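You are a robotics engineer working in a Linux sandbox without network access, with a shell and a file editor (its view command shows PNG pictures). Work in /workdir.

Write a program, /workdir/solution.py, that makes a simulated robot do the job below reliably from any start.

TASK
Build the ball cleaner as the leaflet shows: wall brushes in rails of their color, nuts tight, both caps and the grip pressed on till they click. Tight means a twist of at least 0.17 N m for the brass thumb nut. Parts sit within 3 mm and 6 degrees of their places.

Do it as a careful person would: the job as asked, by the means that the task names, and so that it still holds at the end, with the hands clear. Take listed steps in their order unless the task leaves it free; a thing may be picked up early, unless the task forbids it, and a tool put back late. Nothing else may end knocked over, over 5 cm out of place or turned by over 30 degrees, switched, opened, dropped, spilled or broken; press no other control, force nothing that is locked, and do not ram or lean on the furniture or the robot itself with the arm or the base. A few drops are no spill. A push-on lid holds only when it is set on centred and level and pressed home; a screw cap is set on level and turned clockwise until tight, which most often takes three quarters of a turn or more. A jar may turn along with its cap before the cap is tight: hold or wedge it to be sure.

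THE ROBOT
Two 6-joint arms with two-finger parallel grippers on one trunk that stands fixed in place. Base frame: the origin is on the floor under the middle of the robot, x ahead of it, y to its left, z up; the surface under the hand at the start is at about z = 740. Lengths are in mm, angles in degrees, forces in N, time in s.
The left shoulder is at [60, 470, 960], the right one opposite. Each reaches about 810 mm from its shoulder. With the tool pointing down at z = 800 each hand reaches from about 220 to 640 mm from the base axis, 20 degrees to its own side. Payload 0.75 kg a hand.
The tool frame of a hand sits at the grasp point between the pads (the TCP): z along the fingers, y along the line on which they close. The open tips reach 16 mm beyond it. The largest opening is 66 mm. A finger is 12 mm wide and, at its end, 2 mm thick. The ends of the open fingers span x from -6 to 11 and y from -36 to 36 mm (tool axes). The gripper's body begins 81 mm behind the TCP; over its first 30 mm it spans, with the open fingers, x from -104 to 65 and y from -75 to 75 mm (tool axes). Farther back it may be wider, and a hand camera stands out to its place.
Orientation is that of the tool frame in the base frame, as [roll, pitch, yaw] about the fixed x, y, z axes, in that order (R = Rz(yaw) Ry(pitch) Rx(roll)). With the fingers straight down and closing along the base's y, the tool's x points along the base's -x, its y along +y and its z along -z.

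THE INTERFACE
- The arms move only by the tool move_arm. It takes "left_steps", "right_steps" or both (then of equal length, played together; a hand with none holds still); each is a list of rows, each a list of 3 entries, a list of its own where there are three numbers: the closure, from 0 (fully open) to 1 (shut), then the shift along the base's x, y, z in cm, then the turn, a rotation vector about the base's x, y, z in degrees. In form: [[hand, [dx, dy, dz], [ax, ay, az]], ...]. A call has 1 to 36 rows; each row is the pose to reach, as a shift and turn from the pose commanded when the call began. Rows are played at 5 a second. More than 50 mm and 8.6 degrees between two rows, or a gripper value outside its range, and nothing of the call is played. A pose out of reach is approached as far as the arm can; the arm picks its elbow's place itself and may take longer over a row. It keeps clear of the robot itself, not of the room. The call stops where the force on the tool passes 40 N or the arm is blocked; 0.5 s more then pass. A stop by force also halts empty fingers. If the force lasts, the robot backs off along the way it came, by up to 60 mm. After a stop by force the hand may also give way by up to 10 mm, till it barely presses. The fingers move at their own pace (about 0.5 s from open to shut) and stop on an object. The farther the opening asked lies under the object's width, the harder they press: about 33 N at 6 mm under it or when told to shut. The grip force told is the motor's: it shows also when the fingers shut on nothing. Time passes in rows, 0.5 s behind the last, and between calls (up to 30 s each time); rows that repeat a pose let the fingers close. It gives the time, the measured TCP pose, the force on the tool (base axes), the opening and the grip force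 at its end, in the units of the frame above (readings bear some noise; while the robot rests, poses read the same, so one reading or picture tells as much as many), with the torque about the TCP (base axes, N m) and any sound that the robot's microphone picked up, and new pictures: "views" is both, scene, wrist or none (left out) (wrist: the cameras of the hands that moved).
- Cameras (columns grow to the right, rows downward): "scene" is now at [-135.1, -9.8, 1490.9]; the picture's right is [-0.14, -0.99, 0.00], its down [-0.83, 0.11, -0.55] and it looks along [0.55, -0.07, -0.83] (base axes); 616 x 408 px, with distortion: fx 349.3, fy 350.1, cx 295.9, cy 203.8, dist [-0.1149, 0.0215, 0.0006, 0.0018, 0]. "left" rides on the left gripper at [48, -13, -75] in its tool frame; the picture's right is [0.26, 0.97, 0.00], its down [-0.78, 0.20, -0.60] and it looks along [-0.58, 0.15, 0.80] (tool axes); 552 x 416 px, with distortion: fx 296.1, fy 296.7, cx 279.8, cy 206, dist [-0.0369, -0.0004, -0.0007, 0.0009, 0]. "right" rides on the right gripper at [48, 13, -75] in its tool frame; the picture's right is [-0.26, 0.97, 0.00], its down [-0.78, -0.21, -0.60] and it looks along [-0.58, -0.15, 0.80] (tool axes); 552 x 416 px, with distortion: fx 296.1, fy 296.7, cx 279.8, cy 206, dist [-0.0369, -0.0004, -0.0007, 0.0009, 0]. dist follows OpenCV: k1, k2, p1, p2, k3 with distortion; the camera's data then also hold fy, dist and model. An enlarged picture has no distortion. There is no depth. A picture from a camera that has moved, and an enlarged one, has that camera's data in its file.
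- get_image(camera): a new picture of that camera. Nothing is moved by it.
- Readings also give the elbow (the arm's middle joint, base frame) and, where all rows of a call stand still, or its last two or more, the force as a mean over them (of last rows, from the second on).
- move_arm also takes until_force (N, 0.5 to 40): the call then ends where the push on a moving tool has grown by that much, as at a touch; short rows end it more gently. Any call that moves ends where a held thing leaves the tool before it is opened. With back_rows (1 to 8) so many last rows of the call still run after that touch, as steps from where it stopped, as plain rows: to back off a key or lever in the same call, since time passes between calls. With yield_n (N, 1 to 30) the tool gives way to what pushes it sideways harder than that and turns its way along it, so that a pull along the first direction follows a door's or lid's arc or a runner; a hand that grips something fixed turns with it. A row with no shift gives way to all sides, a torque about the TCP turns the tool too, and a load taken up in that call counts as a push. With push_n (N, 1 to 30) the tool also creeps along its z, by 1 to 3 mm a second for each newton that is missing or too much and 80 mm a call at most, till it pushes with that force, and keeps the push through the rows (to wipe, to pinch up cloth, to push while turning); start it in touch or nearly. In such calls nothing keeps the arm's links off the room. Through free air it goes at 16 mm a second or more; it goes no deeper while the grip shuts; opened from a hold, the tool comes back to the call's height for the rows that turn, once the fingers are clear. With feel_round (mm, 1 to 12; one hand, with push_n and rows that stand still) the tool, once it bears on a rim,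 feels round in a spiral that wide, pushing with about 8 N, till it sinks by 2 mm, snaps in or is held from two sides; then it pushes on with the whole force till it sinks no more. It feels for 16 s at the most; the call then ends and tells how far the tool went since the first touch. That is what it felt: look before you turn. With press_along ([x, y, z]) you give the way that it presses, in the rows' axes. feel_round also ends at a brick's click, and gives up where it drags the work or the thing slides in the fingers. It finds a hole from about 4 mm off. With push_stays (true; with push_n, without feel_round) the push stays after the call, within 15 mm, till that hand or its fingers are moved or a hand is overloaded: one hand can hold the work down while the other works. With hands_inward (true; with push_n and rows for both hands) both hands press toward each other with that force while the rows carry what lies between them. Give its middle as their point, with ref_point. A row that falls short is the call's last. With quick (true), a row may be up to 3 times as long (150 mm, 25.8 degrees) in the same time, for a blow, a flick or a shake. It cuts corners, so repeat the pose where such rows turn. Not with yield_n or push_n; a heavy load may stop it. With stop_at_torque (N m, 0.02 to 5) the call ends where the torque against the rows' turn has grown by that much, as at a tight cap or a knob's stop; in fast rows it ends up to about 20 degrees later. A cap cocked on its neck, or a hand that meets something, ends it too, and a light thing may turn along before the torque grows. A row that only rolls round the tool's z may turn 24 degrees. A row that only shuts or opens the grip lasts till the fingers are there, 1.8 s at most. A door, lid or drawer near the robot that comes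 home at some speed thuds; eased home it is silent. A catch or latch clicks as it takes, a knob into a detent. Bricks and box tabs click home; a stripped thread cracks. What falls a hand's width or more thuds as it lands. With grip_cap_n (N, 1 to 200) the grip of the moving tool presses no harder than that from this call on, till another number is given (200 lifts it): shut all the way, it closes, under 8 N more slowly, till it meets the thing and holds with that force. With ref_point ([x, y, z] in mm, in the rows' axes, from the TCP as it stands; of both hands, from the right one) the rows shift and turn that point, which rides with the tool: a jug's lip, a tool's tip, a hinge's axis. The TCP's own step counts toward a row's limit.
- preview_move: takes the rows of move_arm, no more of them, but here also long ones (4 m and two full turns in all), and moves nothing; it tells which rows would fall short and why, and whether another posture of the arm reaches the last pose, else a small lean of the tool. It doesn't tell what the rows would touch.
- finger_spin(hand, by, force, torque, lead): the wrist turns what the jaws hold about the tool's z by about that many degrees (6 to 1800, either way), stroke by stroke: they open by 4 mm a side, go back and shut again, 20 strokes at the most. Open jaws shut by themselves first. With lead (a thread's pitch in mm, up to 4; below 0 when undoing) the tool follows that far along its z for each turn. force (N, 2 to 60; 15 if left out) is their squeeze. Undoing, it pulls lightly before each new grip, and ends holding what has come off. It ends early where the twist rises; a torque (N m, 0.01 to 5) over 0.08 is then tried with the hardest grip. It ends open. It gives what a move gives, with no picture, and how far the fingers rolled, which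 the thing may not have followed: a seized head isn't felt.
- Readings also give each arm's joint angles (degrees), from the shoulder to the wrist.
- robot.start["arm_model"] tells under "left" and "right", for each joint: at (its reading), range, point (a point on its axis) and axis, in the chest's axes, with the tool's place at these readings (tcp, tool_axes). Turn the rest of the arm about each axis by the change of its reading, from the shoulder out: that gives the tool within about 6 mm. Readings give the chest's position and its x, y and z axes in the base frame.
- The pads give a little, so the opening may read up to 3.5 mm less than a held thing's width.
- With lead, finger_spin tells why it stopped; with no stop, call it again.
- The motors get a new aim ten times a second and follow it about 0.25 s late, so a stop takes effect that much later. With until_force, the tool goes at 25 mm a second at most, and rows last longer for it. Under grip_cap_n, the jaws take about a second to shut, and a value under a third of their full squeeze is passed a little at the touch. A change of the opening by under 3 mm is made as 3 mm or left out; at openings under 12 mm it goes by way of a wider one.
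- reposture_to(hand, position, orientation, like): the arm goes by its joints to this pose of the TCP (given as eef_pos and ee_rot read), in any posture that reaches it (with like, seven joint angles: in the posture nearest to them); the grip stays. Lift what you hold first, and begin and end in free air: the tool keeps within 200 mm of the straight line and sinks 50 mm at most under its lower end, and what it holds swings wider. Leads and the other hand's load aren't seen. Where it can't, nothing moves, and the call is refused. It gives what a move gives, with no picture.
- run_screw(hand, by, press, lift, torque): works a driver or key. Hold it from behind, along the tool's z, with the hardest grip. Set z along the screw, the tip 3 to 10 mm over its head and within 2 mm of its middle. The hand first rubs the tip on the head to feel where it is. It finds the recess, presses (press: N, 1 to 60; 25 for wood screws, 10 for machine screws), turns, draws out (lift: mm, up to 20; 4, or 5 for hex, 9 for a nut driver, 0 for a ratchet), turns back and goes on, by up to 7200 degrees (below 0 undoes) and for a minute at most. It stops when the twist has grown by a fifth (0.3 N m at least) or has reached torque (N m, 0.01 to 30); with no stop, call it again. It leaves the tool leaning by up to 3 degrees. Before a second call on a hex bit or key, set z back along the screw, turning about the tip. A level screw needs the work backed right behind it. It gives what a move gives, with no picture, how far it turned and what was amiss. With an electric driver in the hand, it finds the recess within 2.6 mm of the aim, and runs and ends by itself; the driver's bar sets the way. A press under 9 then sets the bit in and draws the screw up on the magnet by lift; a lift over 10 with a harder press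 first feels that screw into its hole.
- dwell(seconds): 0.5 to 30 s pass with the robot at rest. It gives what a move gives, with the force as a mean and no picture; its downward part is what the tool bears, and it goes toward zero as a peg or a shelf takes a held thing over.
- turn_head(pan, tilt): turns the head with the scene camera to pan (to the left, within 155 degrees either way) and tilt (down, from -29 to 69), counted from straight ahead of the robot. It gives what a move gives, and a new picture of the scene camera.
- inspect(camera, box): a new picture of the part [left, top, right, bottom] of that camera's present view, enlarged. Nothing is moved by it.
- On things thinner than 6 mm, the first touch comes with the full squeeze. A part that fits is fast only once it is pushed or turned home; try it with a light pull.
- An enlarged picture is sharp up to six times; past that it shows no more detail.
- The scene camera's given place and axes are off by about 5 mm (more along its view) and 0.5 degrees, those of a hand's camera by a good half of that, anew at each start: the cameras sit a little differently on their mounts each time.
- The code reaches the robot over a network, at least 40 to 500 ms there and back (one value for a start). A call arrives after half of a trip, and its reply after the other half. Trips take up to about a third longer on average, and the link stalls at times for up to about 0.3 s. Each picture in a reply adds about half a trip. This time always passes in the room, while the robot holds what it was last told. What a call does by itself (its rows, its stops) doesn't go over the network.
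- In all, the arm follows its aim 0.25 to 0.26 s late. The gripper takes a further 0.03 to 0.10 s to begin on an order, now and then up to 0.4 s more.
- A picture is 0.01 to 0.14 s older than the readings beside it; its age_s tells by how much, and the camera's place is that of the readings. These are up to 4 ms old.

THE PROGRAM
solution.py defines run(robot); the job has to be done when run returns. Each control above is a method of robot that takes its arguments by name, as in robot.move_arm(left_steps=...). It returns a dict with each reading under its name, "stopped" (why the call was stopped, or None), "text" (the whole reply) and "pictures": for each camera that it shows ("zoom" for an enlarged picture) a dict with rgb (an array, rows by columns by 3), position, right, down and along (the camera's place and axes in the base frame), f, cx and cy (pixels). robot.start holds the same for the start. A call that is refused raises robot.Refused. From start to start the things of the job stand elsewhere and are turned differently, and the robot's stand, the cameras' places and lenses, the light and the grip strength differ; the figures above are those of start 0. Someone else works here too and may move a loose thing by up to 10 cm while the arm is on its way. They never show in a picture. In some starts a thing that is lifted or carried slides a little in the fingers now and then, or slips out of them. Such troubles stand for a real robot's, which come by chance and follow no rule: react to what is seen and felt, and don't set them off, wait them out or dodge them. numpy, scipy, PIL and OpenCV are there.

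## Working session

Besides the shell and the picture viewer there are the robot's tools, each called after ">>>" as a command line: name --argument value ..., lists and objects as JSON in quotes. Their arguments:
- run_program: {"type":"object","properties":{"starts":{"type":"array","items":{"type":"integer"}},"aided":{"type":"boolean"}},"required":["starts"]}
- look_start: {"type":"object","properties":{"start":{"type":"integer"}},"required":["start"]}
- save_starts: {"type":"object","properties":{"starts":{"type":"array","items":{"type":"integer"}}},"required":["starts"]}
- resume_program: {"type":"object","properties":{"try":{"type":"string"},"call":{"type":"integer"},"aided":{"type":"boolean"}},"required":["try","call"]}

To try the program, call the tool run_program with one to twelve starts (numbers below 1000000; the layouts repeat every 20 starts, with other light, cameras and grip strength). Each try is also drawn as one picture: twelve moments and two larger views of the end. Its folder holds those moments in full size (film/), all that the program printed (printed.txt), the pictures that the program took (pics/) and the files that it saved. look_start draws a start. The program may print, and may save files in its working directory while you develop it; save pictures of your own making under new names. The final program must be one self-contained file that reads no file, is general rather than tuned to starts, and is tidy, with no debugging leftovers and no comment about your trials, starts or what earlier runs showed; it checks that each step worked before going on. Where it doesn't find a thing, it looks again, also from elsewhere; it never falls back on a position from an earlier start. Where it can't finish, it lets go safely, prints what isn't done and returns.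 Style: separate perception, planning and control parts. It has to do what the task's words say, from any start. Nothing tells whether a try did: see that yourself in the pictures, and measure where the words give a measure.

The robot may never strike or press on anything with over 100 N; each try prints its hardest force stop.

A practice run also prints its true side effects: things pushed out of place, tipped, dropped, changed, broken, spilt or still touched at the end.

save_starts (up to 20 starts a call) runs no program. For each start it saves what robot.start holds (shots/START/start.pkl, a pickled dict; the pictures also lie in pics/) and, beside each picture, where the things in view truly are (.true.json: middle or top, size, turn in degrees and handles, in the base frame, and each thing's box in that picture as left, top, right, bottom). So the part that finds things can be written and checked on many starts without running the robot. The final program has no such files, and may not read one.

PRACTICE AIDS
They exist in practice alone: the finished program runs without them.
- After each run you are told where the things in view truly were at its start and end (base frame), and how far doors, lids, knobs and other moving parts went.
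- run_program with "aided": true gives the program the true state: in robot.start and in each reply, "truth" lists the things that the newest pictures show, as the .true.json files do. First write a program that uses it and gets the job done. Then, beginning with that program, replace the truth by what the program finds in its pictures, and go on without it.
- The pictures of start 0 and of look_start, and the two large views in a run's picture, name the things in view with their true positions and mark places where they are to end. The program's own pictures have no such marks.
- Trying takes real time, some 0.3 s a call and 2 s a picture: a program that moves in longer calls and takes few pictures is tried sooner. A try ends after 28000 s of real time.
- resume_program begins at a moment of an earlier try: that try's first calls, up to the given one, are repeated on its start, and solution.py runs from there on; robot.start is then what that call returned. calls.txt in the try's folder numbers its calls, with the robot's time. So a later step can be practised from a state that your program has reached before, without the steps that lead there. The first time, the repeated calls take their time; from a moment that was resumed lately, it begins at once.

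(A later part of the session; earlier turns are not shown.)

```bash
cd /workdir && cat src/c_vision.py src/d_belief.py
```

```text
# =============================================================================
# Perception: fitting the models to pictures
# =============================================================================

Fit = namedtuple("Fit", "pose cov share count")


class Picture:
    """One picture with its lens, the camera's pose as read, and its edges."""

    def __init__(self, data):
        self.rgb = np.asarray(data["rgb"])
        self.focal = np.array([data["f"], data.get("fy") or data["f"]])
        self.centre = np.array([data["cx"], data["cy"]])
        self.dist = np.zeros(5) if data.get("dist") is None else np.asarray(data["dist"], float)
        axes = np.column_stack([data["right"], data["down"], data["along"]])
        self.read = pose(data["position"], Rotation.from_matrix(axes).as_matrix())
        self.size = np.array(self.rgb.shape[1::-1])
        self.smooth = cv2.GaussianBlur(self.rgb.astype(np.float32), (0, 0), 0.7)
        tones = 40 * np.log(self.smooth + 40)
        slopes = [cv2.Sobel(tones, cv2.CV_32F, *axis, scale=0.125) for axis in ((1, 0), (0, 1))]
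        self.tensor = [(slopes[a] * slopes[b]).sum(2) for a, b in ((0, 0), (0, 1), (1, 1))]
        self.grain = max(0.25, float(np.sqrt(np.percentile((self.tensor[0] + self.tensor[2])[::3, ::3], 50))))
        self._gaps, self._likeness = None, {}

    def project(self, points):
        x, y = (points[:, :2] / np.maximum(points[:, 2:], 1)).T
        k1, k2, p1, p2, _ = self.dist
        r2 = np.minimum(x * x + y * y, 3.0)
        gain = 1 + r2 * (k1 + r2 * k2)
        bent = np.c_[x * gain + 2 * p1 * x * y + p2 * (r2 + 2 * x * x),
                     y * gain + 2 * p2 * x * y + p1 * (r2 + 2 * y * y)]
        return bent * self.focal + self.centre

    def rays(self, pixels):
        """Directions of some pixels in the camera's frame, at unit depth."""
        lens = np.array([[self.focal[0], 0, self.centre[0]], [0, self.focal[1], self.centre[1]], [0, 0, 1]])
        flat = cv2.undistortPoints(np.asarray(pixels, float).reshape(-1, 1, 2), lens, self.dist)[:, 0]
        return np.c_[flat, np.ones(len(flat))]

    def shows(self, points, margin=3):
        pixels = self.project(points)
        return (points[:, 2] > 20) & np.all((pixels > margin) & (pixels < self.size - 1 - margin), axis=1)

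    @property
    def gaps(self):
        """For eight edge directions, each pixel's distance from the nearest such edge."""
        if self._gaps is None:
            xx, xy, yy = (cv2.GaussianBlur(part, (0, 0), 0.8) for part in self.tensor)
            strength = np.sqrt(np.hypot(xx - yy, 2 * xy))
            angle = 0.5 * np.arctan2(2 * xy, xx - yy)
            slopes = [(100 * strength * f(angle)).astype(np.int16) for f in (np.cos, np.sin)]
            limit = 100 * (0.5 + 1.5 * self.grain)
            edges = cv2.Canny(*slopes, 0.7 * limit, limit, L2gradient=True) > 0
            self._gaps = np.stack([
                cv2.distanceTransform((~(edges & (np.abs(wrap(np.degrees(angle) - 22.5 * k, 180)) < 20)))
                                      .astype(np.uint8), cv2.DIST_L2, 3) for k in range(8)])
        return self._gaps

    def indices(self, points):
        """Rows and columns of the pixels in which points of any array shape lie."""
        pixels = np.clip(self.project(points.reshape(-1, 3)) + 0.5, 0, self.size - 1).astype(int)
        return pixels[:, 1].reshape(points.shape[:-1]), pixels[:, 0].reshape(points.shape[:-1])

    def likeness(self, name, white):
        """How much each pixel looks like a colour, from 0 to 1."""
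        if name not in self._likeness:
            colour, balanced = COLOURS[name], (self.smooth + 1) / white.astype(np.float32)
            brightness = balanced.mean(2)
            off = np.square(balanced / brightness[..., None] - np.float32(colour.tint)).sum(2) / colour.slack ** 2
            beyond = (brightness - np.clip(brightness, colour.dark, colour.bright)) / 0.07
            self._likeness[name] = np.exp(-off ** 2 - beyond ** 2)
        return self._likeness[name]

    def colour_share(self, points, colours, white):
        """How well points, along the last axis of an array, show their colours."""
        rows, columns = self.indices(points)
        return np.mean([self.likeness(name, white)[rows[..., i], columns[..., i]]
                        for i, name in enumerate(colours)], axis=0)

    def edges_across(self, pixels, normals, reach):
        """Offsets and weights of the five strongest edges on a line across each pixel."""
        steps = np.arange(-reach - 2, reach + 3, dtype=np.float32)
        tones = 0
        for side in (-1.5, 0, 1.5):
            origins = pixels + side * normals[:, ::-1] * (1, -1)
            xs, ys = ((origins[:, k, None] + normals[:, k, None] * steps).astype(np.float32) for k in (0, 1))
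            tones = tones + cv2.remap(self.smooth, xs, ys, cv2.INTER_LINEAR, borderMode=cv2.BORDER_REPLICATE)
        tones = tones * 40 / (tones.mean(1, keepdims=True) + 120)
        slope = np.linalg.norm(tones[:, 2:] - tones[:, :-2], axis=2) / 2
        before, here, after = slope[:, :-2], slope[:, 1:-1], slope[:, 2:]
        peaks = np.where((here > before) & (here >= after), here, 0)
        offsets = steps[2:-2] + 0.5 * (before - after) / np.minimum(before - 2 * here + after, -1e-6)
        best = np.argsort(-peaks, axis=1)[:, :5]
        peaks = np.maximum(np.take_along_axis(peaks, best, 1) - self.grain, 0) ** 2
        weights = peaks / (peaks + (0.4 + self.grain) ** 2) * (peaks / (peaks[:, :1] + 1e-9)) ** 0.15
        return np.where(peaks > 0, np.take_along_axis(offsets, best, 1), 99), weights


class Outline:
    """The edge points of a rigid group of models that a camera sees.

    `members` are (model, pose in the group) and `blockers` are (model, pose in the camera's frame).
    """

    def __init__(self, picture, members, placed, blockers=(), limit=700):
        self.picture = picture
        eye = inverse(placed)[:3, 3]
        found = []
        for model, where in members:
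            points, tangents, beside = model.edges(apply(inverse(where), eye))
            found.append((apply(where, points), tangents @ where[:3, :3].T, apply(where, beside)))
        points, tangents, beside = (np.vstack(column) for column in zip(*found))
        seen = np.flatnonzero(picture.shows(apply(placed, points)))
        seen = seen[thinned(len(seen), 2 * limit)]
        hiding = [member for member in members if isinstance(member[0], Model)]
        for model, where in hiding + [(model, inverse(placed) @ at) for model, at in blockers]:
            if len(seen):
                local = inverse(where)
                seen = seen[~model.hides(apply(local, beside[seen]), apply(local, eye))]
        seen = seen[thinned(len(seen), limit)]
        self.points, self.tangents = points[seen], tangents[seen]

    def __len__(self):
        return len(self.points)

    def view(self, placed):
        """Pixels, edge normals, and the pixels' motion for each unit of twist."""
        spots = apply(placed, self.points)
        pixels = self.picture.project(spots)
        by_shift = np.stack([self.picture.project(spots + 0.01 * axis) - pixels
                             for axis in placed[:3, :3].T], axis=2) / 0.01
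        by_turn = np.radians(np.cross(self.points[:, None], by_shift))
        runs = np.einsum("nij,nj->ni", by_shift, self.tangents)
        normals = runs[:, ::-1] * (1, -1) / (np.linalg.norm(runs, axis=1, keepdims=True) + 1e-9)
        return pixels, normals, np.concatenate([by_shift, by_turn], axis=2)


def thinned(count, limit):
    """Indices of at most `limit` of `count` things, spread over all of them."""
    return np.sort(np.random.default_rng(0).permutation(count)[:limit])


def sector(normals):
    return np.round(np.degrees(np.arctan2(normals[:, 1], normals[:, 0])) / 22.5).astype(int) % 8


def sweep(picture, white, model, turns, spots, step):
    """Tries a model at many spots and turns, all in the camera's frame; returns poses, best first."""
    middle, tried = spots.mean(0), []
    slack = 1.5 + step * picture.focal[0] / middle[2]
    for rotation in turns:
        placed = pose(middle, rotation)
        points, colours = model.surface(inverse(placed)[:3, 3], 40)
        points = points @ rotation.T
        rough = picture.colour_share(spots[:, None] + points[:8], colours[:8], white)
        likely = spots[np.argsort(-rough)[:max(60, len(spots) // 12)]]
        outline = Outline(picture, [(model, np.eye(4))], placed, limit=90)
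        if len(outline):
            pixels = picture.indices(likely[:, None] + outline.points @ rotation.T)
            gaps = picture.gaps[(sector(outline.view(placed)[1]), *pixels)]
            scores = picture.colour_share(likely[:, None] + points, colours, white) \
                + np.maximum(1 - gaps / slack, 0).mean(1)
            tried += [(scores[i], pose(likely[i], rotation)) for i in np.argsort(-scores)[:30]]
    return [placed for score, placed in sorted(tried, key=lambda entry: -entry[0]) if score > 0.6]


def colour_fit(picture, white, model, placed):
    """How well a model's colours show on it, and how well just beside it, where they should not."""
    eye = inverse(placed)[:3, 3]
    points, colours = model.surface(eye, 240)
    steps = np.cross(points - eye, np.random.default_rng(0).standard_normal(points.shape))
    beside = points + 6 * steps / np.linalg.norm(steps, axis=1, keepdims=True)
    free = np.flatnonzero(~model.trace(np.tile(eye, (len(points), 1)), 2 * beside - eye).any(1))
    return (picture.colour_share(apply(placed, points), colours, white),
            picture.colour_share(apply(placed, beside[free]), [colours[i] for i in free], white) if len(free) else 0)


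def search(outline, placed, cov, keep=4):
    """Draws poses from the prior and returns the few whose edges lie nearest to the picture's."""
    picture, random = outline.picture, np.random.default_rng(0)
    pixels, normals, motion = (part[thinned(len(outline), 200)] for part in outline.view(placed))
    root = np.linalg.cholesky(cov)
    motion = (motion @ root).astype(np.float32)
    scatter = np.sqrt(np.square(motion).sum((1, 2)).mean())
    direction = sector(normals)

    def cost(draws, slack):
        spots = pixels[:, :, None] + motion @ draws.T.astype(np.float32) + 0.5
        xs, ys = (np.clip(spots[:, k].astype(int), 0, picture.size[k] - 1) for k in (0, 1))
        gaps = np.minimum(picture.gaps[direction[:, None], ys, xs] / slack, 1)
        return gaps.mean(0) + 0.004 * np.square(draws).sum(1)

    def distinct(draws, costs, count, apart):
        order = np.argsort(costs)[:400]
        draws, shifts = draws[order], motion[::10] @ draws[order].T
        free, chosen = np.ones(len(draws), bool), []
        while free.any() and len(chosen) < count:
            chosen.append(np.argmax(free))
            free &= np.sqrt(np.square(shifts - shifts[..., chosen[-1], None]).sum(1).mean(0)) > apart
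        return draws[chosen]

    draws = 1.3 * random.standard_normal((2500, 6))
    draws[0] = 0
    slack = max(3.0, 0.35 * scatter)
    seeds = distinct(draws, cost(draws, slack), 10, 0.7 * slack)
    stiffness = np.einsum("nij,nik->jk", motion, motion) / len(motion)
    while True:
        step = np.linalg.cholesky(np.linalg.inv(stiffness / (0.3 * slack) ** 2 + 4 * np.eye(6)))
        slack = max(2.5, 0.75 * slack)
        draws = seeds[:, None] + random.standard_normal((len(seeds), 80, 6)) @ step.T
        draws[:, 0] = seeds
        costs = cost(draws.reshape(-1, 6), slack).reshape(len(seeds), -1)
        seeds = draws[np.arange(len(seeds)), costs.argmin(1)]
        if slack == 2.5:
            return [root @ seed for seed in distinct(seeds, costs.min(1), keep, 2.0)]


def refine(outline, prior, cov, twist, windows=(2.5, 1.8, 1.2, 0.9)):
    """Pulls the outline onto the nearest edges; returns the twist, its information and the support."""
    stiffness = np.linalg.inv(cov)
    for window in windows:
        pixels, normals, motion = outline.view(prior @ twist_pose(twist))
        offsets, strengths = outline.picture.edges_across(pixels, normals, int(3 * window) + 1)
        rows = np.einsum("ni,nij->nj", normals, motion)
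        worth = min(1.0, 60 / len(outline)) / 0.6 ** 2
        change = np.zeros(6)
        for _ in range(4):
            nearness = strengths * np.exp(-0.5 * np.square((offsets - (rows @ change)[:, None]) / window))
            weights = worth * nearness / (nearness.sum(1, keepdims=True) + 0.15)
            information = rows.T @ (rows * weights.sum(1, keepdims=True))
            pull = rows.T @ (weights * offsets).sum(1)
            change = np.linalg.solve(information + stiffness, pull - stiffness @ twist)
        twist = twist + change
    return twist, information, float(nearness.max(1).mean())


def fit(picture, members, prior, cov, blockers=()):
    """The pose of a group of models in the camera's frame, from a prior with its covariance.

    The result's share tells how much of the outline lies on edges of the picture.
    """
    outline = Outline(picture, members, prior, blockers)
    if len(outline) < 12:
        return Fit(prior, cov, 0.0, len(outline))
    stiffness = np.linalg.inv(cov)
    tries = [refine(outline, prior, cov, seed) for seed in [np.zeros(6)] + search(outline, prior, cov)]
    twist = max(tries, key=lambda found: found[2] - 0.004 * found[0] @ stiffness @ found[0])[0]
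    outline = Outline(picture, members, prior @ twist_pose(twist), blockers)
    if len(outline) < 12:
        return Fit(prior, cov, 0.0, len(outline))
    twist, information, share = refine(outline, prior, cov, twist, (1.8, 1.2, 0.9, 0.9))
    return Fit(prior @ twist_pose(twist), np.linalg.inv(information + stiffness), share, len(outline))


# =============================================================================
# Perception: what is believed about all poses, with their errors
# =============================================================================


class Belief:
    """One Kalman filter over the errors of the arms, the cameras and the things."""

    def __init__(self):
        self.cov = np.zeros((0, 0))
        self.owners = []

    def add(self, owner, cov):
        slot = slice(len(self.cov), len(self.cov) + len(cov))
        self.cov = block_diag(self.cov, cov)
        self.owners.append(owner)
        return slot

    def redefine(self, slot, rows, cov=0):
        """Makes some errors a mix of the present ones, plus new noise."""
        change = np.eye(len(self.cov))
        change[slot] = rows
        self.cov = change @ self.cov @ change.T
        self.cov[slot, slot] += cov

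    def learn(self, rows, before, shift, after):
        """Takes in that a mix of errors with covariance `before` is `shift`, with covariance `after`."""
        gain = self.cov @ rows.T @ np.linalg.inv(before)
        self.cov -= gain @ (before - after) @ gain.T
        self.cov = (self.cov + self.cov.T) / 2
        change = gain @ shift
        for owner in self.owners:
            owner.correct(change[owner.slot])


class Frame:
    """A frame that rides on another one; the belief holds the error of its pose there."""

    def __init__(self, belief, parent, local, cov):
        self.belief, self.parent, self.local = belief, parent, local
        self.slot = belief.add(self, cov)

    @property
    def pose(self):
        return self.parent.pose @ self.local if self.parent else self.local

    def rows(self):
        """How the belief's errors move this frame, in its own axes."""
        rows = np.zeros((6, len(self.belief.cov)))
        rows[:, self.slot] = np.eye(6)
        return rows + adjoint(inverse(self.local)) @ self.parent.rows() if self.parent else rows

    def correct(self, change):
        self.local = self.local @ twist_pose(change)

    def seen_from(self, other):
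        """Its pose in another frame, and how the belief's errors change that."""
        local = inverse(other.pose) @ self.pose
        return local, self.rows() - adjoint(inverse(local)) @ other.rows()

    def ride_on(self, parent):
        self.local, rows = self.seen_from(parent)
        self.parent = parent
        self.belief.redefine(self.slot, rows)

    def put(self, parent, local, cov):
        """Forgets what was known of it."""
        self.parent, self.local = parent, local
        self.belief.redefine(self.slot, 0, cov)

    def loosen(self, cov):
        self.belief.cov[self.slot, self.slot] += cov

    def constrain(self, mixes, shifts, sigmas):
        """Takes in that some mixes of its own twist have the given values, within `sigmas`."""
        rows = np.zeros((len(mixes), len(self.belief.cov)))
        rows[:, self.slot] = mixes
        before = rows @ self.belief.cov @ rows.T + spread(*sigmas)
        self.belief.learn(rows, before, np.asarray(shifts, float), 0 * before)


class Thing(Frame):
    """A part, a board or the tub; it has no parent as long as it is not found.

    `doubt` is the covariance of how it may shift unnoticed, `grasp` tells how it was last held,
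    and `fast` whether it has been screwed or pressed home.
    """

    def __init__(self, belief, name):
        super().__init__(belief, None, np.eye(4), np.eye(6))
        self.name = name
        self.period, self.share, self.model = KINDS[name]
        self.doubt, self.grasp, self.fast = None, None, False

    @property
    def root(self):
        """The lowest thing of the stack that it stands in."""
        return self.parent.root if isinstance(self.parent, Thing) else self

    @property
    def corners(self):
        box = np.array(np.meshgrid(*zip(self.model.low, self.model.high))).reshape(3, -1).T
        return apply(self.pose, box)

    def rides_on(self, frame):
        return self.parent is frame or isinstance(self.parent, Thing) and self.parent.rides_on(frame)


class Chain:
    """The kinematics of one arm, as the robot gives them."""

    JOINTS = [0, 1, 3, 4, 5, 6]

    def __init__(self, model, chest):
        self.rest, self.limits = (np.array(model[key])[self.JOINTS] for key in ("at", "range"))
        self.points = apply(chest, np.array(model["point"])[self.JOINTS])
        self.axes = np.array(model["axis"])[self.JOINTS] @ chest[:3, :3].T
        self.axes /= np.linalg.norm(self.axes, axis=1, keepdims=True)
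        tool_axes = Rotation.from_matrix(np.transpose(model["tool_axes"])).as_matrix()
        self.tool = chest @ pose(model["tcp"], tool_axes)

    def links(self, joints):
        """The tool's pose, and a point on each joint's axis with its direction."""
        moved, points, axes = np.eye(4), [], []
        for point, axis, angle in zip(self.points, self.axes, joints - self.rest):
            points.append(apply(moved, point))
            axes.append(moved[:3, :3] @ axis)
            rotation = turn(axis * angle)
            moved = moved @ pose(point - rotation @ point, rotation)
        return moved @ self.tool, np.array(points), np.array(axes)

    def forward(self, joints):
        """The tool's pose, and its twist in its own axes for a degree of each joint."""
        tool, points, axes = self.links(joints)
        shifts = np.radians(np.cross(axes, tool[:3, 3] - points))
        return tool, np.hstack([shifts @ tool[:3, :3], axes @ tool[:3, :3]]).T

    def levers(self, joints):
        """The lever with which the hand's weight turns each joint."""
        tool, points, axes = self.links(joints)
        return -np.cross(axes, apply(tool, (0, 0, -110)) - points)[:, 2]

    def guess(self, goal):
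        """An elbow-up posture from which to solve for a pose."""
        def bearing(tool):
            away = apply(tool, (0, 0, -200)) - self.points[0]
            return np.degrees(np.arctan2(away[1], away[0]))

        swing = self.rest[0] + wrap(bearing(goal) - bearing(self.tool)) * self.axes[0, 2]
        joints = np.array([swing, 35, 90, 0, 55, 0])
        tool, motion = self.forward(joints)
        joints[5] = yaw_of(inverse(tool) @ goal) * motion[5, 5]
        return joints

    def solve(self, goal, joints):
        """Joint angles near `joints` that give this pose, or None."""
        joints, worth = np.array(joints, float), np.array([1, 1, 1, 3, 3, 3.0])
        for _ in range(40):
            tool, motion = self.forward(joints)
            miss, motion = worth * pose_twist(inverse(tool) @ goal), worth[:, None] * motion
            if np.abs(miss).max() < 0.01:
                return joints
            step = np.linalg.solve(motion.T @ motion + 0.01 * np.eye(6), motion.T @ miss)
            joints += step * min(1, 25 / np.abs(step).max())
            joints[2] = max(joints[2], self.limits[2, 0])
        return None


class Linkage:
    """Where an arm's wrist truly is: its joint readings with errors that are learnt from pictures.

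    Each joint has a fixed offset, a sag under its load, and a rest that drifts as the arm moves.
    """

    OFFSET = np.array([1.5, 1.5, 1.5, 2.5, 2.5, 2.5])
    SAG = np.array([0.01, 1.0, 1.0, 1.5, 1.5, 0.01])
    DRIFT = np.array([0.15, 0.15, 0.2, 0.35, 0.35, 0.35])

    def __init__(self, belief, chain, joints):
        self.belief, self.chain, self.joints = belief, chain, joints
        self.errors = np.zeros((3, 6))
        self.slot = belief.add(self, spread(*self.OFFSET, *self.SAG, *self.DRIFT))
        self._pose = None

    def shares(self, joints):
        """How much of each kind of error each joint shows in this posture."""
        return np.array([np.ones(6), self.chain.levers(joints) / (400, 400, 300, 100, 100, 100), np.ones(6)])

    def true_joints(self, joints):
        return joints + (self.errors * self.shares(joints)).sum(0)

    @property
    def pose(self):
        if self._pose is None:
            self._pose = self.chain.links(self.true_joints(self.joints))[0]
        return self._pose

    def rows(self):
        motion = self.chain.forward(self.true_joints(self.joints))[1]
        rows = np.zeros((6, len(self.belief.cov)))
        rows[:, self.slot] = np.hstack([motion * share for share in self.shares(self.joints)])
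        return rows

    def correct(self, change):
        self.errors += change.reshape(3, 6)
        self._pose = None

    def read(self, joints):
        kept = np.exp(-np.linalg.norm(joints - self.joints) / 60)
        drift = slice(self.slot.stop - 6, self.slot.stop)
        self.belief.redefine(drift, kept * np.eye(len(self.belief.cov))[drift],
                             (1 - kept ** 2) * spread(*self.DRIFT))
        self.errors[2] *= kept
        self.joints, self._pose = joints, None

    def solve(self, goal, guess):
        """The readings at which the wrist truly has this pose, or None."""
        true = self.chain.solve(goal, self.true_joints(guess))
        if true is None:
            return None
        joints = true
        for _ in range(2):
            joints = joints + true - self.true_joints(joints)
        return joints
```

```bash
cd /workdir && cat src/e_scene.py src/ea_plan.py
```

```text
# =============================================================================
# Perception: finding and following the things in pictures
# =============================================================================

Shot = namedtuple("Shot", "picture camera")
Area = namedtuple("Area", "middle half")
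TABLE_HEIGHT = 740.0
TABLE = Area((500, 0), (250, 560))
TILES = [Area((x, y), (165, 210)) for x in (310, 610) for y in (0, 390, -390)]
GOOD_SCORE, FINGERS_SHARE, ENOUGH_POINTS = 0.98, 0.6, 25


def standing(shift, yaw):
    """Covariance of a thing that stands flat."""
    return spread(shift, shift, 0.15, 0.08, 0.08, yaw)


def grid(area, step):
    """Spots that cover an area."""
    axes = [np.arange(centre - reach, centre + reach + step / 2, step) for centre, reach in zip(*area)]
    return np.array(np.meshgrid(*axes)).reshape(2, -1).T


def on_table(area, step):
    return np.insert(grid(area, step), 2, TABLE_HEIGHT, axis=1)


def table_colour(shot):
    """The colour that the bare table has in a picture, beside which all others are judged."""
    spots = apply(inverse(shot.camera.pose), on_table(TABLE, 12))
    samples = shot.picture.smooth[shot.picture.indices(spots[shot.picture.shows(spots)])]
    blueness = samples[:, 2] / samples.sum(1)
    pale = samples.sum(1) > 0.8 * np.median(samples.sum(1))
    return np.median(samples[pale & (blueness >= np.percentile(blueness[pale], 65))], axis=0)


class Scene:
    """The things on the table and the three cameras that see them."""

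    def __init__(self, body, belief):
        self.body, self.belief = body, belief
        self.table = Frame(belief, None, upright(z=TABLE_HEIGHT), spread(0.01, 0.01, 2, 0.01, 0.01, 0.01))
        self.neck = Frame(belief, None, np.eye(4), np.eye(6))
        self.head = Frame(belief, self.neck, np.eye(4), spread(5, 5, 8, 0.5, 0.5, 0.5))
        self.kit = [Thing(belief, name) for name in KIT]
        self.tub = self.kit[KIT.index("tub")]
        self.overview, self.white = None, None

    @property
    def things(self):
        return [thing for thing in self.kit if thing.root.parent]

    @property
    def missing(self):
        return [thing for thing in self.kit if not thing.parent]

    def named(self, name):
        return [thing for thing in self.things if thing.name == name]

    def turn_head(self, pan, tilt):
        self.overview = Picture(self.body.call("turn_head", pan=pan, tilt=tilt)["pictures"]["scene"])
        self.neck.put(None, self.overview.read, spread(1, 1, 1, 0.15, 0.15, 0.15))
        self.white = table_colour(Shot(self.overview, self.head))

    def hand_shot(self, arm):
        reply = self.body.call("get_image", camera=arm.side)
        return Shot(Picture(reply["pictures"][arm.side]), arm.camera)

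    def zoom(self, points, margin=15):
        """An enlarged scene picture that shows some points."""
        spots = apply(inverse(self.head.pose), points)
        pixels, size = self.overview.project(spots), self.overview.size
        half = np.ptp(pixels, axis=0) / 2 + margin * self.overview.focal / spots[:, 2].mean()
        half = size / 2 * np.clip(np.max(2 * half / size), 1 / 7, 1)
        middle = np.clip((pixels.min(0) + pixels.max(0)) / 2, half, size - half)
        box = np.r_[middle - half, middle + half].round().astype(int).tolist()
        return Shot(Picture(self.body.call("inspect", camera="scene", box=box)["pictures"]["zoom"]), self.head)

    def blockers(self, shot, seen=()):
        """All that can hide the things `seen`, in the camera's frame."""
        lumps = [(thing.model, thing.pose) for thing in self.things if thing not in seen and thing.name != "board"]
        for arm in self.body.arms:
            lumps += [(lump, arm.tool.pose @ at) for lump, at in fingers(arm.width)]
            lumps += [] if shot.camera is arm.camera else arm.lumps()
        to_camera = inverse(shot.camera.pose)
        return [(lump, to_camera @ at) for lump, at in lumps + [(TRUNK, np.eye(4))]]

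    def match(self, shot, frame, members, blockers, least, doubt=None):
        """Fits models that ride on a frame to a picture; learns from a fit with the `least` share and returns it.

        Where the frame fits clearly better once `doubt` is allowed for, it is taken to have shifted.
        """
        prior, rows = frame.seen_from(shot.camera)
        points = np.vstack([apply(at, model.points) for model, at in members])
        sight = np.r_[(points.min(0) + points.max(0)) / 2 - inverse(prior)[:3, 3], 0, 0, 0]
        sight *= 0.001 + 0.15 / np.linalg.norm(np.ptp(points, axis=0))
        cov = rows @ self.belief.cov @ rows.T + spread(0.1, 0.1, 0.1, 0.1, 0.1, 0.1) + np.outer(sight, sight)
        found = fit(shot.picture, members, prior, cov, blockers)
        if doubt is not None and found.share < 0.8 and found.count >= ENOUGH_POINTS:
            shifted = fit(shot.picture, members, prior, cov + doubt, blockers)
            if shifted.share > max(found.share + 0.08, least + 0.04) and shifted.count >= ENOUGH_POINTS:
                frame.loosen(doubt)
                found, cov = shifted, cov + doubt
        if found.share >= least:
            self.belief.learn(rows, cov, pose_twist(inverse(prior) @ found.pose), found.cov)
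        return found

    def measure(self, shot, thing, doubt=None):
        """Measures a thing, and the tub or a board with what stands firmly on it.

        Tells whether it is there, or None if it is hidden.
        """
        group = [thing] + [other for other in self.things
                           if other.parent is thing and thing.parent is self.table and other.name != "rotor"]
        members = [(member.model, inverse(thing.pose) @ member.pose) for member in group]
        found = self.match(shot, thing, members, self.blockers(shot, group), thing.share,
                           thing.doubt if doubt is None else doubt)
        return True if found.share >= thing.share else False if found.count >= ENOUGH_POINTS else None

    def calibrate(self, arm, picture):
        """Finds how a hand's camera sits, from its view of its own fingers."""
        found = self.match(Shot(picture, arm.camera), arm.tool, fingers(arm.width), (), FINGERS_SHARE)
        return found.share >= FINGERS_SHARE

    def support(self, spots):
        """What lies under each spot, as an index into the table and the boards, and its height."""
        index, heights = np.zeros(len(spots), int), np.full(len(spots), self.table.pose[2, 3])
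        for i, board in enumerate(self.named("board")):
            local = apply(inverse(board.pose), np.c_[spots, heights])[:, :2]
            over = np.all(np.abs(local) < board.model.high[:2], axis=1)
            index[over], heights[over] = i + 1, board.pose[2, 3] + board.model.high[2]
        return index, heights

    def explained(self, shot, points):
        """Tells for points in the camera's frame whether a known thing lies on their line of sight."""
        met = np.zeros(len(points), bool)
        for thing in self.things:
            if thing.name != "board":
                local = inverse(thing.pose) @ shot.camera.pose
                met |= thing.model.trace(np.tile(local[:3, 3], (len(points), 1)), apply(local, 2 * points)).any(1)
        return met

    def candidates(self, shot, thing, area):
        """Poses in an area at which a picture shows a thing like this one, each with its score."""
        picture, to_camera, model = shot.picture, inverse(shot.camera.pose), thing.model
        white = self.white if shot.camera is self.head else table_colour(shot)
        size = np.linalg.norm(model.high - model.low)
        step = max(3.0, size / 45)
        spots = grid(area, step)
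        for twin in self.named(thing.name):
            spots = spots[np.linalg.norm(spots - twin.pose[:2, 3], axis=1) > 0.9 * min((model.high - model.low)[:2])]
        heights = self.table.pose[2, 3] if thing.name in ("board", "tub") else self.support(spots)[1]
        spots = apply(to_camera, np.c_[spots, np.zeros(len(spots)) + heights + ON_PEGS.get(thing.name, 0)])
        spots = spots[picture.shows(spots)]
        if not len(spots):
            return []
        yaw_step = max(6.0, np.degrees(3 * step / size))
        turns = [to_camera[:3, :3] @ turn((0, 0, yaw)) for yaw in np.arange(0, thing.period or 1, yaw_step)]
        cov = spread(step, step, 4 if thing.name in ON_PEGS else 0.3, 0.3, 0.3, 0.6 * yaw_step if thing.period else 0.01)
        blockers = self.blockers(shot, self.things)
        seeds, found = [], []
        for placed in sweep(picture, white, model, turns, spots, step):
            twists = [pose_twist(inverse(seed) @ placed) for seed in seeds]
            if any(np.linalg.norm(twist[:3]) < size / 4 and abs(twist[5]) < 25 for twist in twists):
                continue
            points = apply(placed, model.surface(inverse(placed)[:3, 3], 60)[0])
            if thing.name != "board" and self.explained(shot, points).mean() > 0.6:
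                continue
            seeds.append(placed)
            result = fit(picture, [(model, np.eye(4))], placed, cov, blockers)
            result = fit(picture, [(model, np.eye(4))], result.pose, cov, blockers)
            inside, beside = colour_fit(picture, white, model, result.pose)
            score = result.share + 0.6 * inside - 0.5 * beside
            if inside > 0.5 and result.share > thing.share and (score > GOOD_SCORE or thing.name in ("board", "tub")):
                found.append((score, shot.camera.pose @ result.pose, shot))
            if len(seeds) == 6:
                break
        return found

    def rest(self, thing, found):
        """Takes a thing to stand where it was found, on the table or on a board."""
        index = 0 if thing.name in ("board", "tub") else self.support(found[None, :2, 3])[0][0]
        parent = ([self.table] + self.named("board"))[index]
        local = inverse(parent.pose) @ found
        height = parent.model.high[2] if index else 0
        cov = standing(12, 4 if thing.period else 0.01)
        if thing.name in ON_PEGS:
            height, cov = max(height, local[2, 3]), cov + spread(0, 0, 4, 0.3, 0.3, 0)
        thing.put(parent, upright(*local[:2, 3], height, yaw_of(local) if thing.period else 0), cov)
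        thing.doubt = standing(4, 3 if thing.period else 0.01)

    def comb(self, views, things):
        """Looks for some missing things in some views, each a shot with the area to search in it."""
        in_vain = set()
        for thing in things:
            found = [entry for shot, area in views if thing.name not in in_vain
                     for entry in self.candidates(shot, thing, area)]
            if found:
                _, placed, shot = max(found, key=lambda entry: entry[0])
                self.rest(thing, placed)
                self.measure(shot, thing)
            else:
                in_vain.add(thing.name)

    def review(self, base, suspects=()):
        """Takes a close look at the tub or a board; what is gone from there is then missing."""
        shot = self.zoom(np.vstack([base.corners, base.corners + 50 * UP]), 5)
        if not self.measure(shot, base) and base is self.tub:
            shot = self.zoom(base.corners, 110)
            if not self.measure(shot, base, standing(45, 12)):
                base.parent = None
        for thing in self.things:
            if thing.parent is base and base is not self.tub or thing in suspects and thing.rides_on(base):
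                there = self.measure(shot, thing)
                if there is False or there is None and thing in suspects:
                    thing.parent = None
        return shot

    def survey(self, suspects=()):
        """Checks from the head where the things are, and looks for those that are missing."""
        self.comb([(Shot(self.overview, self.head), TABLE)],
                  [thing for thing in self.kit if thing.name in ("board", "tub") and not thing.parent])
        for tub in self.named("tub"):
            self.review(tub, suspects)
        views = [(self.review(board, suspects), Area(board.pose[:2, 3], np.ptp(board.corners, axis=0)[:2] / 2))
                 for board in self.named("board")]
        self.comb(views, self.missing)
        for thing in suspects:
            if thing.parent is self.table and not self.measure(self.zoom(thing.corners, 60), thing):
                thing.parent = None
        if self.missing:
            self.comb([(self.zoom(on_table(tile, 30), 25), tile) for tile in TILES], self.missing)


# =============================================================================
# Planning: where each part goes, and how it is held on the way
# =============================================================================


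class Halt(Exception):
    """Something cannot be done; the text says what."""


class Mishap(Halt):
    """Something did not go as expected, and is worth another try."""


def lifted(goal, height):
    return pose((0, 0, height)) @ goal


class Grasp(namedtuple("Grasp", "spot yaw lean width flat")):
    """How a part is held, in its own frame; `flat` faces also fix its turn in the fingers."""

    @property
    def frame(self):
        return upright(*self.spot, self.yaw)

    @property
    def tool(self):
        return hand_pose(self.spot, self.yaw, self.lean)

    @property
    def opening(self):
        return min(OPEN, self.width + 18)


class Place(namedtuple("Place", "base seat entry leave")):
    """A seat on a base; a part meets it at the height `entry`, and is brought down to `leave`."""

    @property
    def pose(self):
        return self.base.pose @ self.seat

    def height_of(self, part):
        return (inverse(self.pose) @ part.pose)[2, 3]

    def tool_for(self, part, height, aside=(0, 0)):
        """The tool's pose that holds a part at a height over the seat."""
        return self.pose @ pose((*aside, height)) @ inverse(part.local)


def grasps(spots, width, flat=False, leans=(0, 10, 18, 26, 34, 42), best=0):
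    """Grasps with their costs, from spots given as (spot, yaw, cost)."""
    return [(cost + abs(lean - best) / 10, Grasp(spot, yaw, lean, width, flat))
            for spot, yaw, cost in spots for lean in leans]


def all_round(height):
    return [((0, 0, height), yaw, 0) for yaw in range(0, 360, 20)]


BRUSH_GRASPS = grasps([((-1, 0, 55), 0, 0), ((1, 0, 55), 180, 3)], 40, True, (-20, -10, 0, 10, 18, 26, 34, 42), 18)
GRASPS = {
    "floor brush": grasps(all_round(20), 23),
    "red wall brush": BRUSH_GRASPS,
    "blue wall brush": BRUSH_GRASPS,
    "rotor": grasps(all_round(60), 12),
    "seal ring": grasps([((*polar(75, ear + side * 24), height), ear + side * 114, cost)
                         for ear in (0, 110, -110) for side in (-1, 1) for height, cost in ((3, 0), (7, 4))], 9, True),
    "lid": grasps([((*PORT, 13), yaw, cost) for yaw, cost in ((30, 0), (-30, 0), (0, 1), (150, 2), (-150, 2))], 49),
    "nut": grasps(all_round(11), 25),
    "port cap": grasps(all_round(9), 58),
    "bushing": grasps(all_round(15), 30),
    "crank": grasps([((0, -16, 9), -90, 0), ((0, -16, 9), 90, 3)], 22.5, True),
    "shaft cap": grasps(all_round(9), 20.6),
    "grip": grasps(all_round(22), 21.6),
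}
# The wrist turns a nut about the tool's own axis.
SPINS = grasps([((*polar(-PINCH[0], yaw), 11), yaw, 0) for yaw in range(0, 360, 20)], 25, leans=(0,))
TUB_BY_WALL = grasps([((-74.5, 0, 68), yaw, cost) for yaw, cost in ((-90, 0), (90, 0.5))], 9, True, (15, 26, 34))
TUB_BY_POST = grasps([((0, 0, 44), yaw, 0) for yaw in (-90, 90)], 8, leans=(0, 10, 18))


def pokes(part):
    """Ways to set shut fingertips on the top of a part."""
    return grasps(all_round(part.model.high[2] + TIP), 0, leans=(0, 10))


# A step sets a part on one of some seats of its base, and leaves it "loose", "pressed" or "screwed".
Step = namedtuple("Step", "part base seats entry leave finish")
LEAFLET = [
    Step("floor brush", "tub", [upright(z=FLOOR)], POST_TOP - FLOOR, 0, "loose"),
    *[Step(f"{colour} wall brush", "tub", [upright(*polar(62.75, angle), FLOOR, angle)
                                           for angle in RAILS if RAILS[angle] == colour], RAIL_TOP - FLOOR, 18, "loose")
      for colour in ("red", "blue", "red", "blue")],
    Step("rotor", "tub", [upright(z=40)], POST_TOP - 40, 0, "loose"),
    Step("seal ring", "tub", [upright(z=RIM)], STUD_TOP - RIM, 6, "loose"),
    Step("lid", "tub", [upright(z=RIM + 5)], STUD_TOP - RIM - 5, 1, "loose"),
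    *[Step("nut", "tub", [upright(*at, RIM + 10) for at in STUDS], STUD_TOP - RIM - 10, 9, "screwed")] * 3,
    Step("port cap", "lid", [upright(*PORT, 9)], 8, 1, "pressed"),
    Step("bushing", "lid", [upright(z=-1.5)], 46.5, 0, "loose"),
    Step("crank", "rotor", [upright(z=69)], 18.5, 0, "loose"),
    Step("shaft cap", "rotor", [upright(z=81)], 6.5, 1, "pressed"),
    Step("grip", "crank", [upright(*CRANK_PIN, 10)], 25, 8, "pressed"),
]
# Here both hands reach all of the tub from straight above.
WORKPLACE = upright(292, -35, 0, 6)
BARE_TABLE = Area((370, 0), (120, 360))


class Planner:
    """Chooses the arm, the grasp and the seat, within reach and clear of all things."""

    def __init__(self, arms, scene):
        self.arms, self.scene = arms, scene

    def clear(self, tool, opening, but):
        """Tells whether the hand at a pose is free of the table, the boards and all things but one."""
        lumps = [(lump, tool @ at) for lump, at in fingers(opening)] + [(lump, tool) for lump in PALM]
        corners = np.vstack([apply(at, lump.vertices) for lump, at in lumps])
        if np.any(corners[:, 2] < self.scene.support(corners[:, :2])[1] - 1):
            return False
        points = np.vstack([np.zeros((0, 3))] + [apply(thing.pose, thing.model.points) for thing in self.scene.things
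                                                 if thing is not but and thing.name != "board"])
        points = points[np.linalg.norm(points - tool[:3, 3], axis=1) < 180]
        return not any(lump.meets(apply(inverse(at), points), 1.5) for lump, at in lumps)

    def workable(self, arm, tool, rise, opening, but):
        """Tells whether an arm can come straight down to a pose from some height."""
        if max(arm.stretch(tool), arm.stretch(lifted(tool, rise))) > arm.REACH - 6:
            return False
        postures = [arm.posture(lifted(tool, height)) for height in (0, rise)]
        return all(joints is not None and abs(joints[5]) < 165 for joints in postures) \
            and self.clear(tool, opening, but)

    def awkwardness(self, arm, tool):
        """A cost for turning the wrist far and for reaching far."""
        away = tool[:3, 3] - arm.shoulder
        twist = wrap(yaw_of(tool @ DOWN) - np.degrees(np.arctan2(away[1], away[0])))
        return (twist / 130) ** 2 + (arm.stretch(tool) / 600) ** 4

    def holds(self, thing, where, choices, arms=None):
        """Yields the workable ones of some grasps on a thing at a pose as (cost, arm, grasp), best first."""
        ranked = [(cost + self.awkwardness(arm, where @ grasp.tool), arm, grasp) for arm in arms or self.arms
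                  for cost, grasp in choices if arm.stretch(where @ grasp.tool) < arm.REACH]
        for cost, arm, grasp in sorted(ranked, key=lambda entry: entry[0]):
            if self.workable(arm, where @ grasp.tool, 50, grasp.opening, thing):
                yield cost, arm, grasp

    def hold(self, thing, choices, arms=None):
        """The best arm and grasp for a thing where it stands."""
        for _, arm, grasp in self.holds(thing, thing.pose, choices, arms):
            return arm, grasp
        raise Halt(f"no hand can reach the {thing.name}")

    def delivery(self, arm, part, grasp, places, limit=np.inf):
        """The cost and the best of some places for a part that is held in some way, or None."""
        turns = [0] if part.period else range(0, 360, 20)
        places = [place._replace(seat=place.seat @ upright(yaw=yaw)) for place in places for yaw in turns]
        ranked = [(self.awkwardness(arm, place.pose @ grasp.tool), place) for place in places]
        for cost, place in sorted(ranked, key=lambda entry: entry[0]):
            tool = lifted(place.pose @ grasp.tool, place.leave)
            if cost < limit and self.workable(arm, tool, place.entry + 22 - place.leave, grasp.width + 8, part):
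                return cost, place
        return None

    def carry(self, part, where, choices, places):
        """The best arm and grasp to take a part from a pose to one of some places, or None."""
        best, least = None, np.inf
        for cost, arm, grasp in self.holds(part, where, choices):
            if cost >= least:
                break
            found = self.delivery(arm, part, grasp, places, least - cost)
            if found:
                best, least = (arm, grasp), cost + found[0]
        return best

    def seats(self, part, step):
        """The places of a step that no other part has taken."""
        base = self.scene.named(step.base)[0]
        taken = [twin.local[:2, 3] for twin in self.scene.named(part.name) if twin.parent is base and twin is not part]
        return [Place(base, seat, step.entry, step.leave) for seat in step.seats
                if all(np.linalg.norm(seat[:2, 3] - spot) > 15 for spot in taken)]

    def stops(self, part):
        """Places on the bare table with room for a part and a hand, the nearest first."""
        spots = grid(BARE_TABLE, 30)
        size = np.abs(np.r_[part.model.low[:2], part.model.high[:2]]).max()
        for thing in self.scene.things:
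            if thing is not part:
                local = apply(inverse(thing.pose), np.insert(spots, 2, thing.pose[2, 3], axis=1))[:, :2]
                outside = np.maximum(np.maximum(thing.model.low[:2] - local, local - thing.model.high[:2]), 0)
                spots = spots[np.linalg.norm(outside, axis=1) > size + (20 if thing.name == "board" else 45)]
        return [Place(self.scene.table, upright(*spot, 0, yaw), 0, 0)
                for spot in sorted(spots, key=lambda spot: np.linalg.norm(spot - part.pose[:2, 3]))
                for yaw in (range(0, 360, 90) if part.period else [0])]

    def last_grasps(self, step):
        return SPINS if step.finish == "screwed" else GRASPS[step.part]

    def stages(self, part, step):
        """Yields the stops from which a part can be carried to its seat."""
        for stop in self.stops(part) if "wall brush" not in part.name else ():
            if self.carry(part, stop.pose, self.last_grasps(step), self.seats(part, step)):
                yield stop

    def pick(self, part, step):
        """The arm and the grasp that take a part to its seat, or else to a stop on the way there."""
        direct = self.carry(part, part.pose, self.last_grasps(step), self.seats(part, step))
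        if direct:
            return direct
        for stop in self.stages(part, step):
            first = self.carry(part, part.pose, GRASPS[part.name], [stop])
            if first:
                return first
        raise Halt(f"no hand can bring the {part.name} to its seat")

    def first_of(self, arm, part, places):
        """The first of some places to which an arm can bring the part that it holds."""
        for place in places:
            found = self.delivery(arm, part, part.grasp, [place])
            if found:
                return found[1]
        raise Halt(f"there is no place for the {part.name} within reach")

    def place(self, arm, part, step):
        """Where to bring a held part: to its seat if this grasp will do, else to a stop."""
        fit = any(part.grasp is grasp for _, grasp in self.last_grasps(step))
        found = fit and self.delivery(arm, part, part.grasp, self.seats(part, step))
        return found[1] if found else self.first_of(arm, part, self.stages(part, step))

    def sits(self, part, step):
        """Tells whether a part is in a seat of a step, or as deep in it as it goes before it is made fast."""
        for place in self.seats(part, step):
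            off = inverse(place.seat) @ part.local
            highest = 0 if part.fast or step.finish == "loose" else step.leave + 2
            if part.parent is place.base and np.linalg.norm(off[:2, 3]) < 2.7 and -4 < off[2, 3] < highest + 2.7 \
                    and tilt_of(off) < 12 and (not part.period or abs(yaw_of(off)) < 5.5):
                return True
        return False
```

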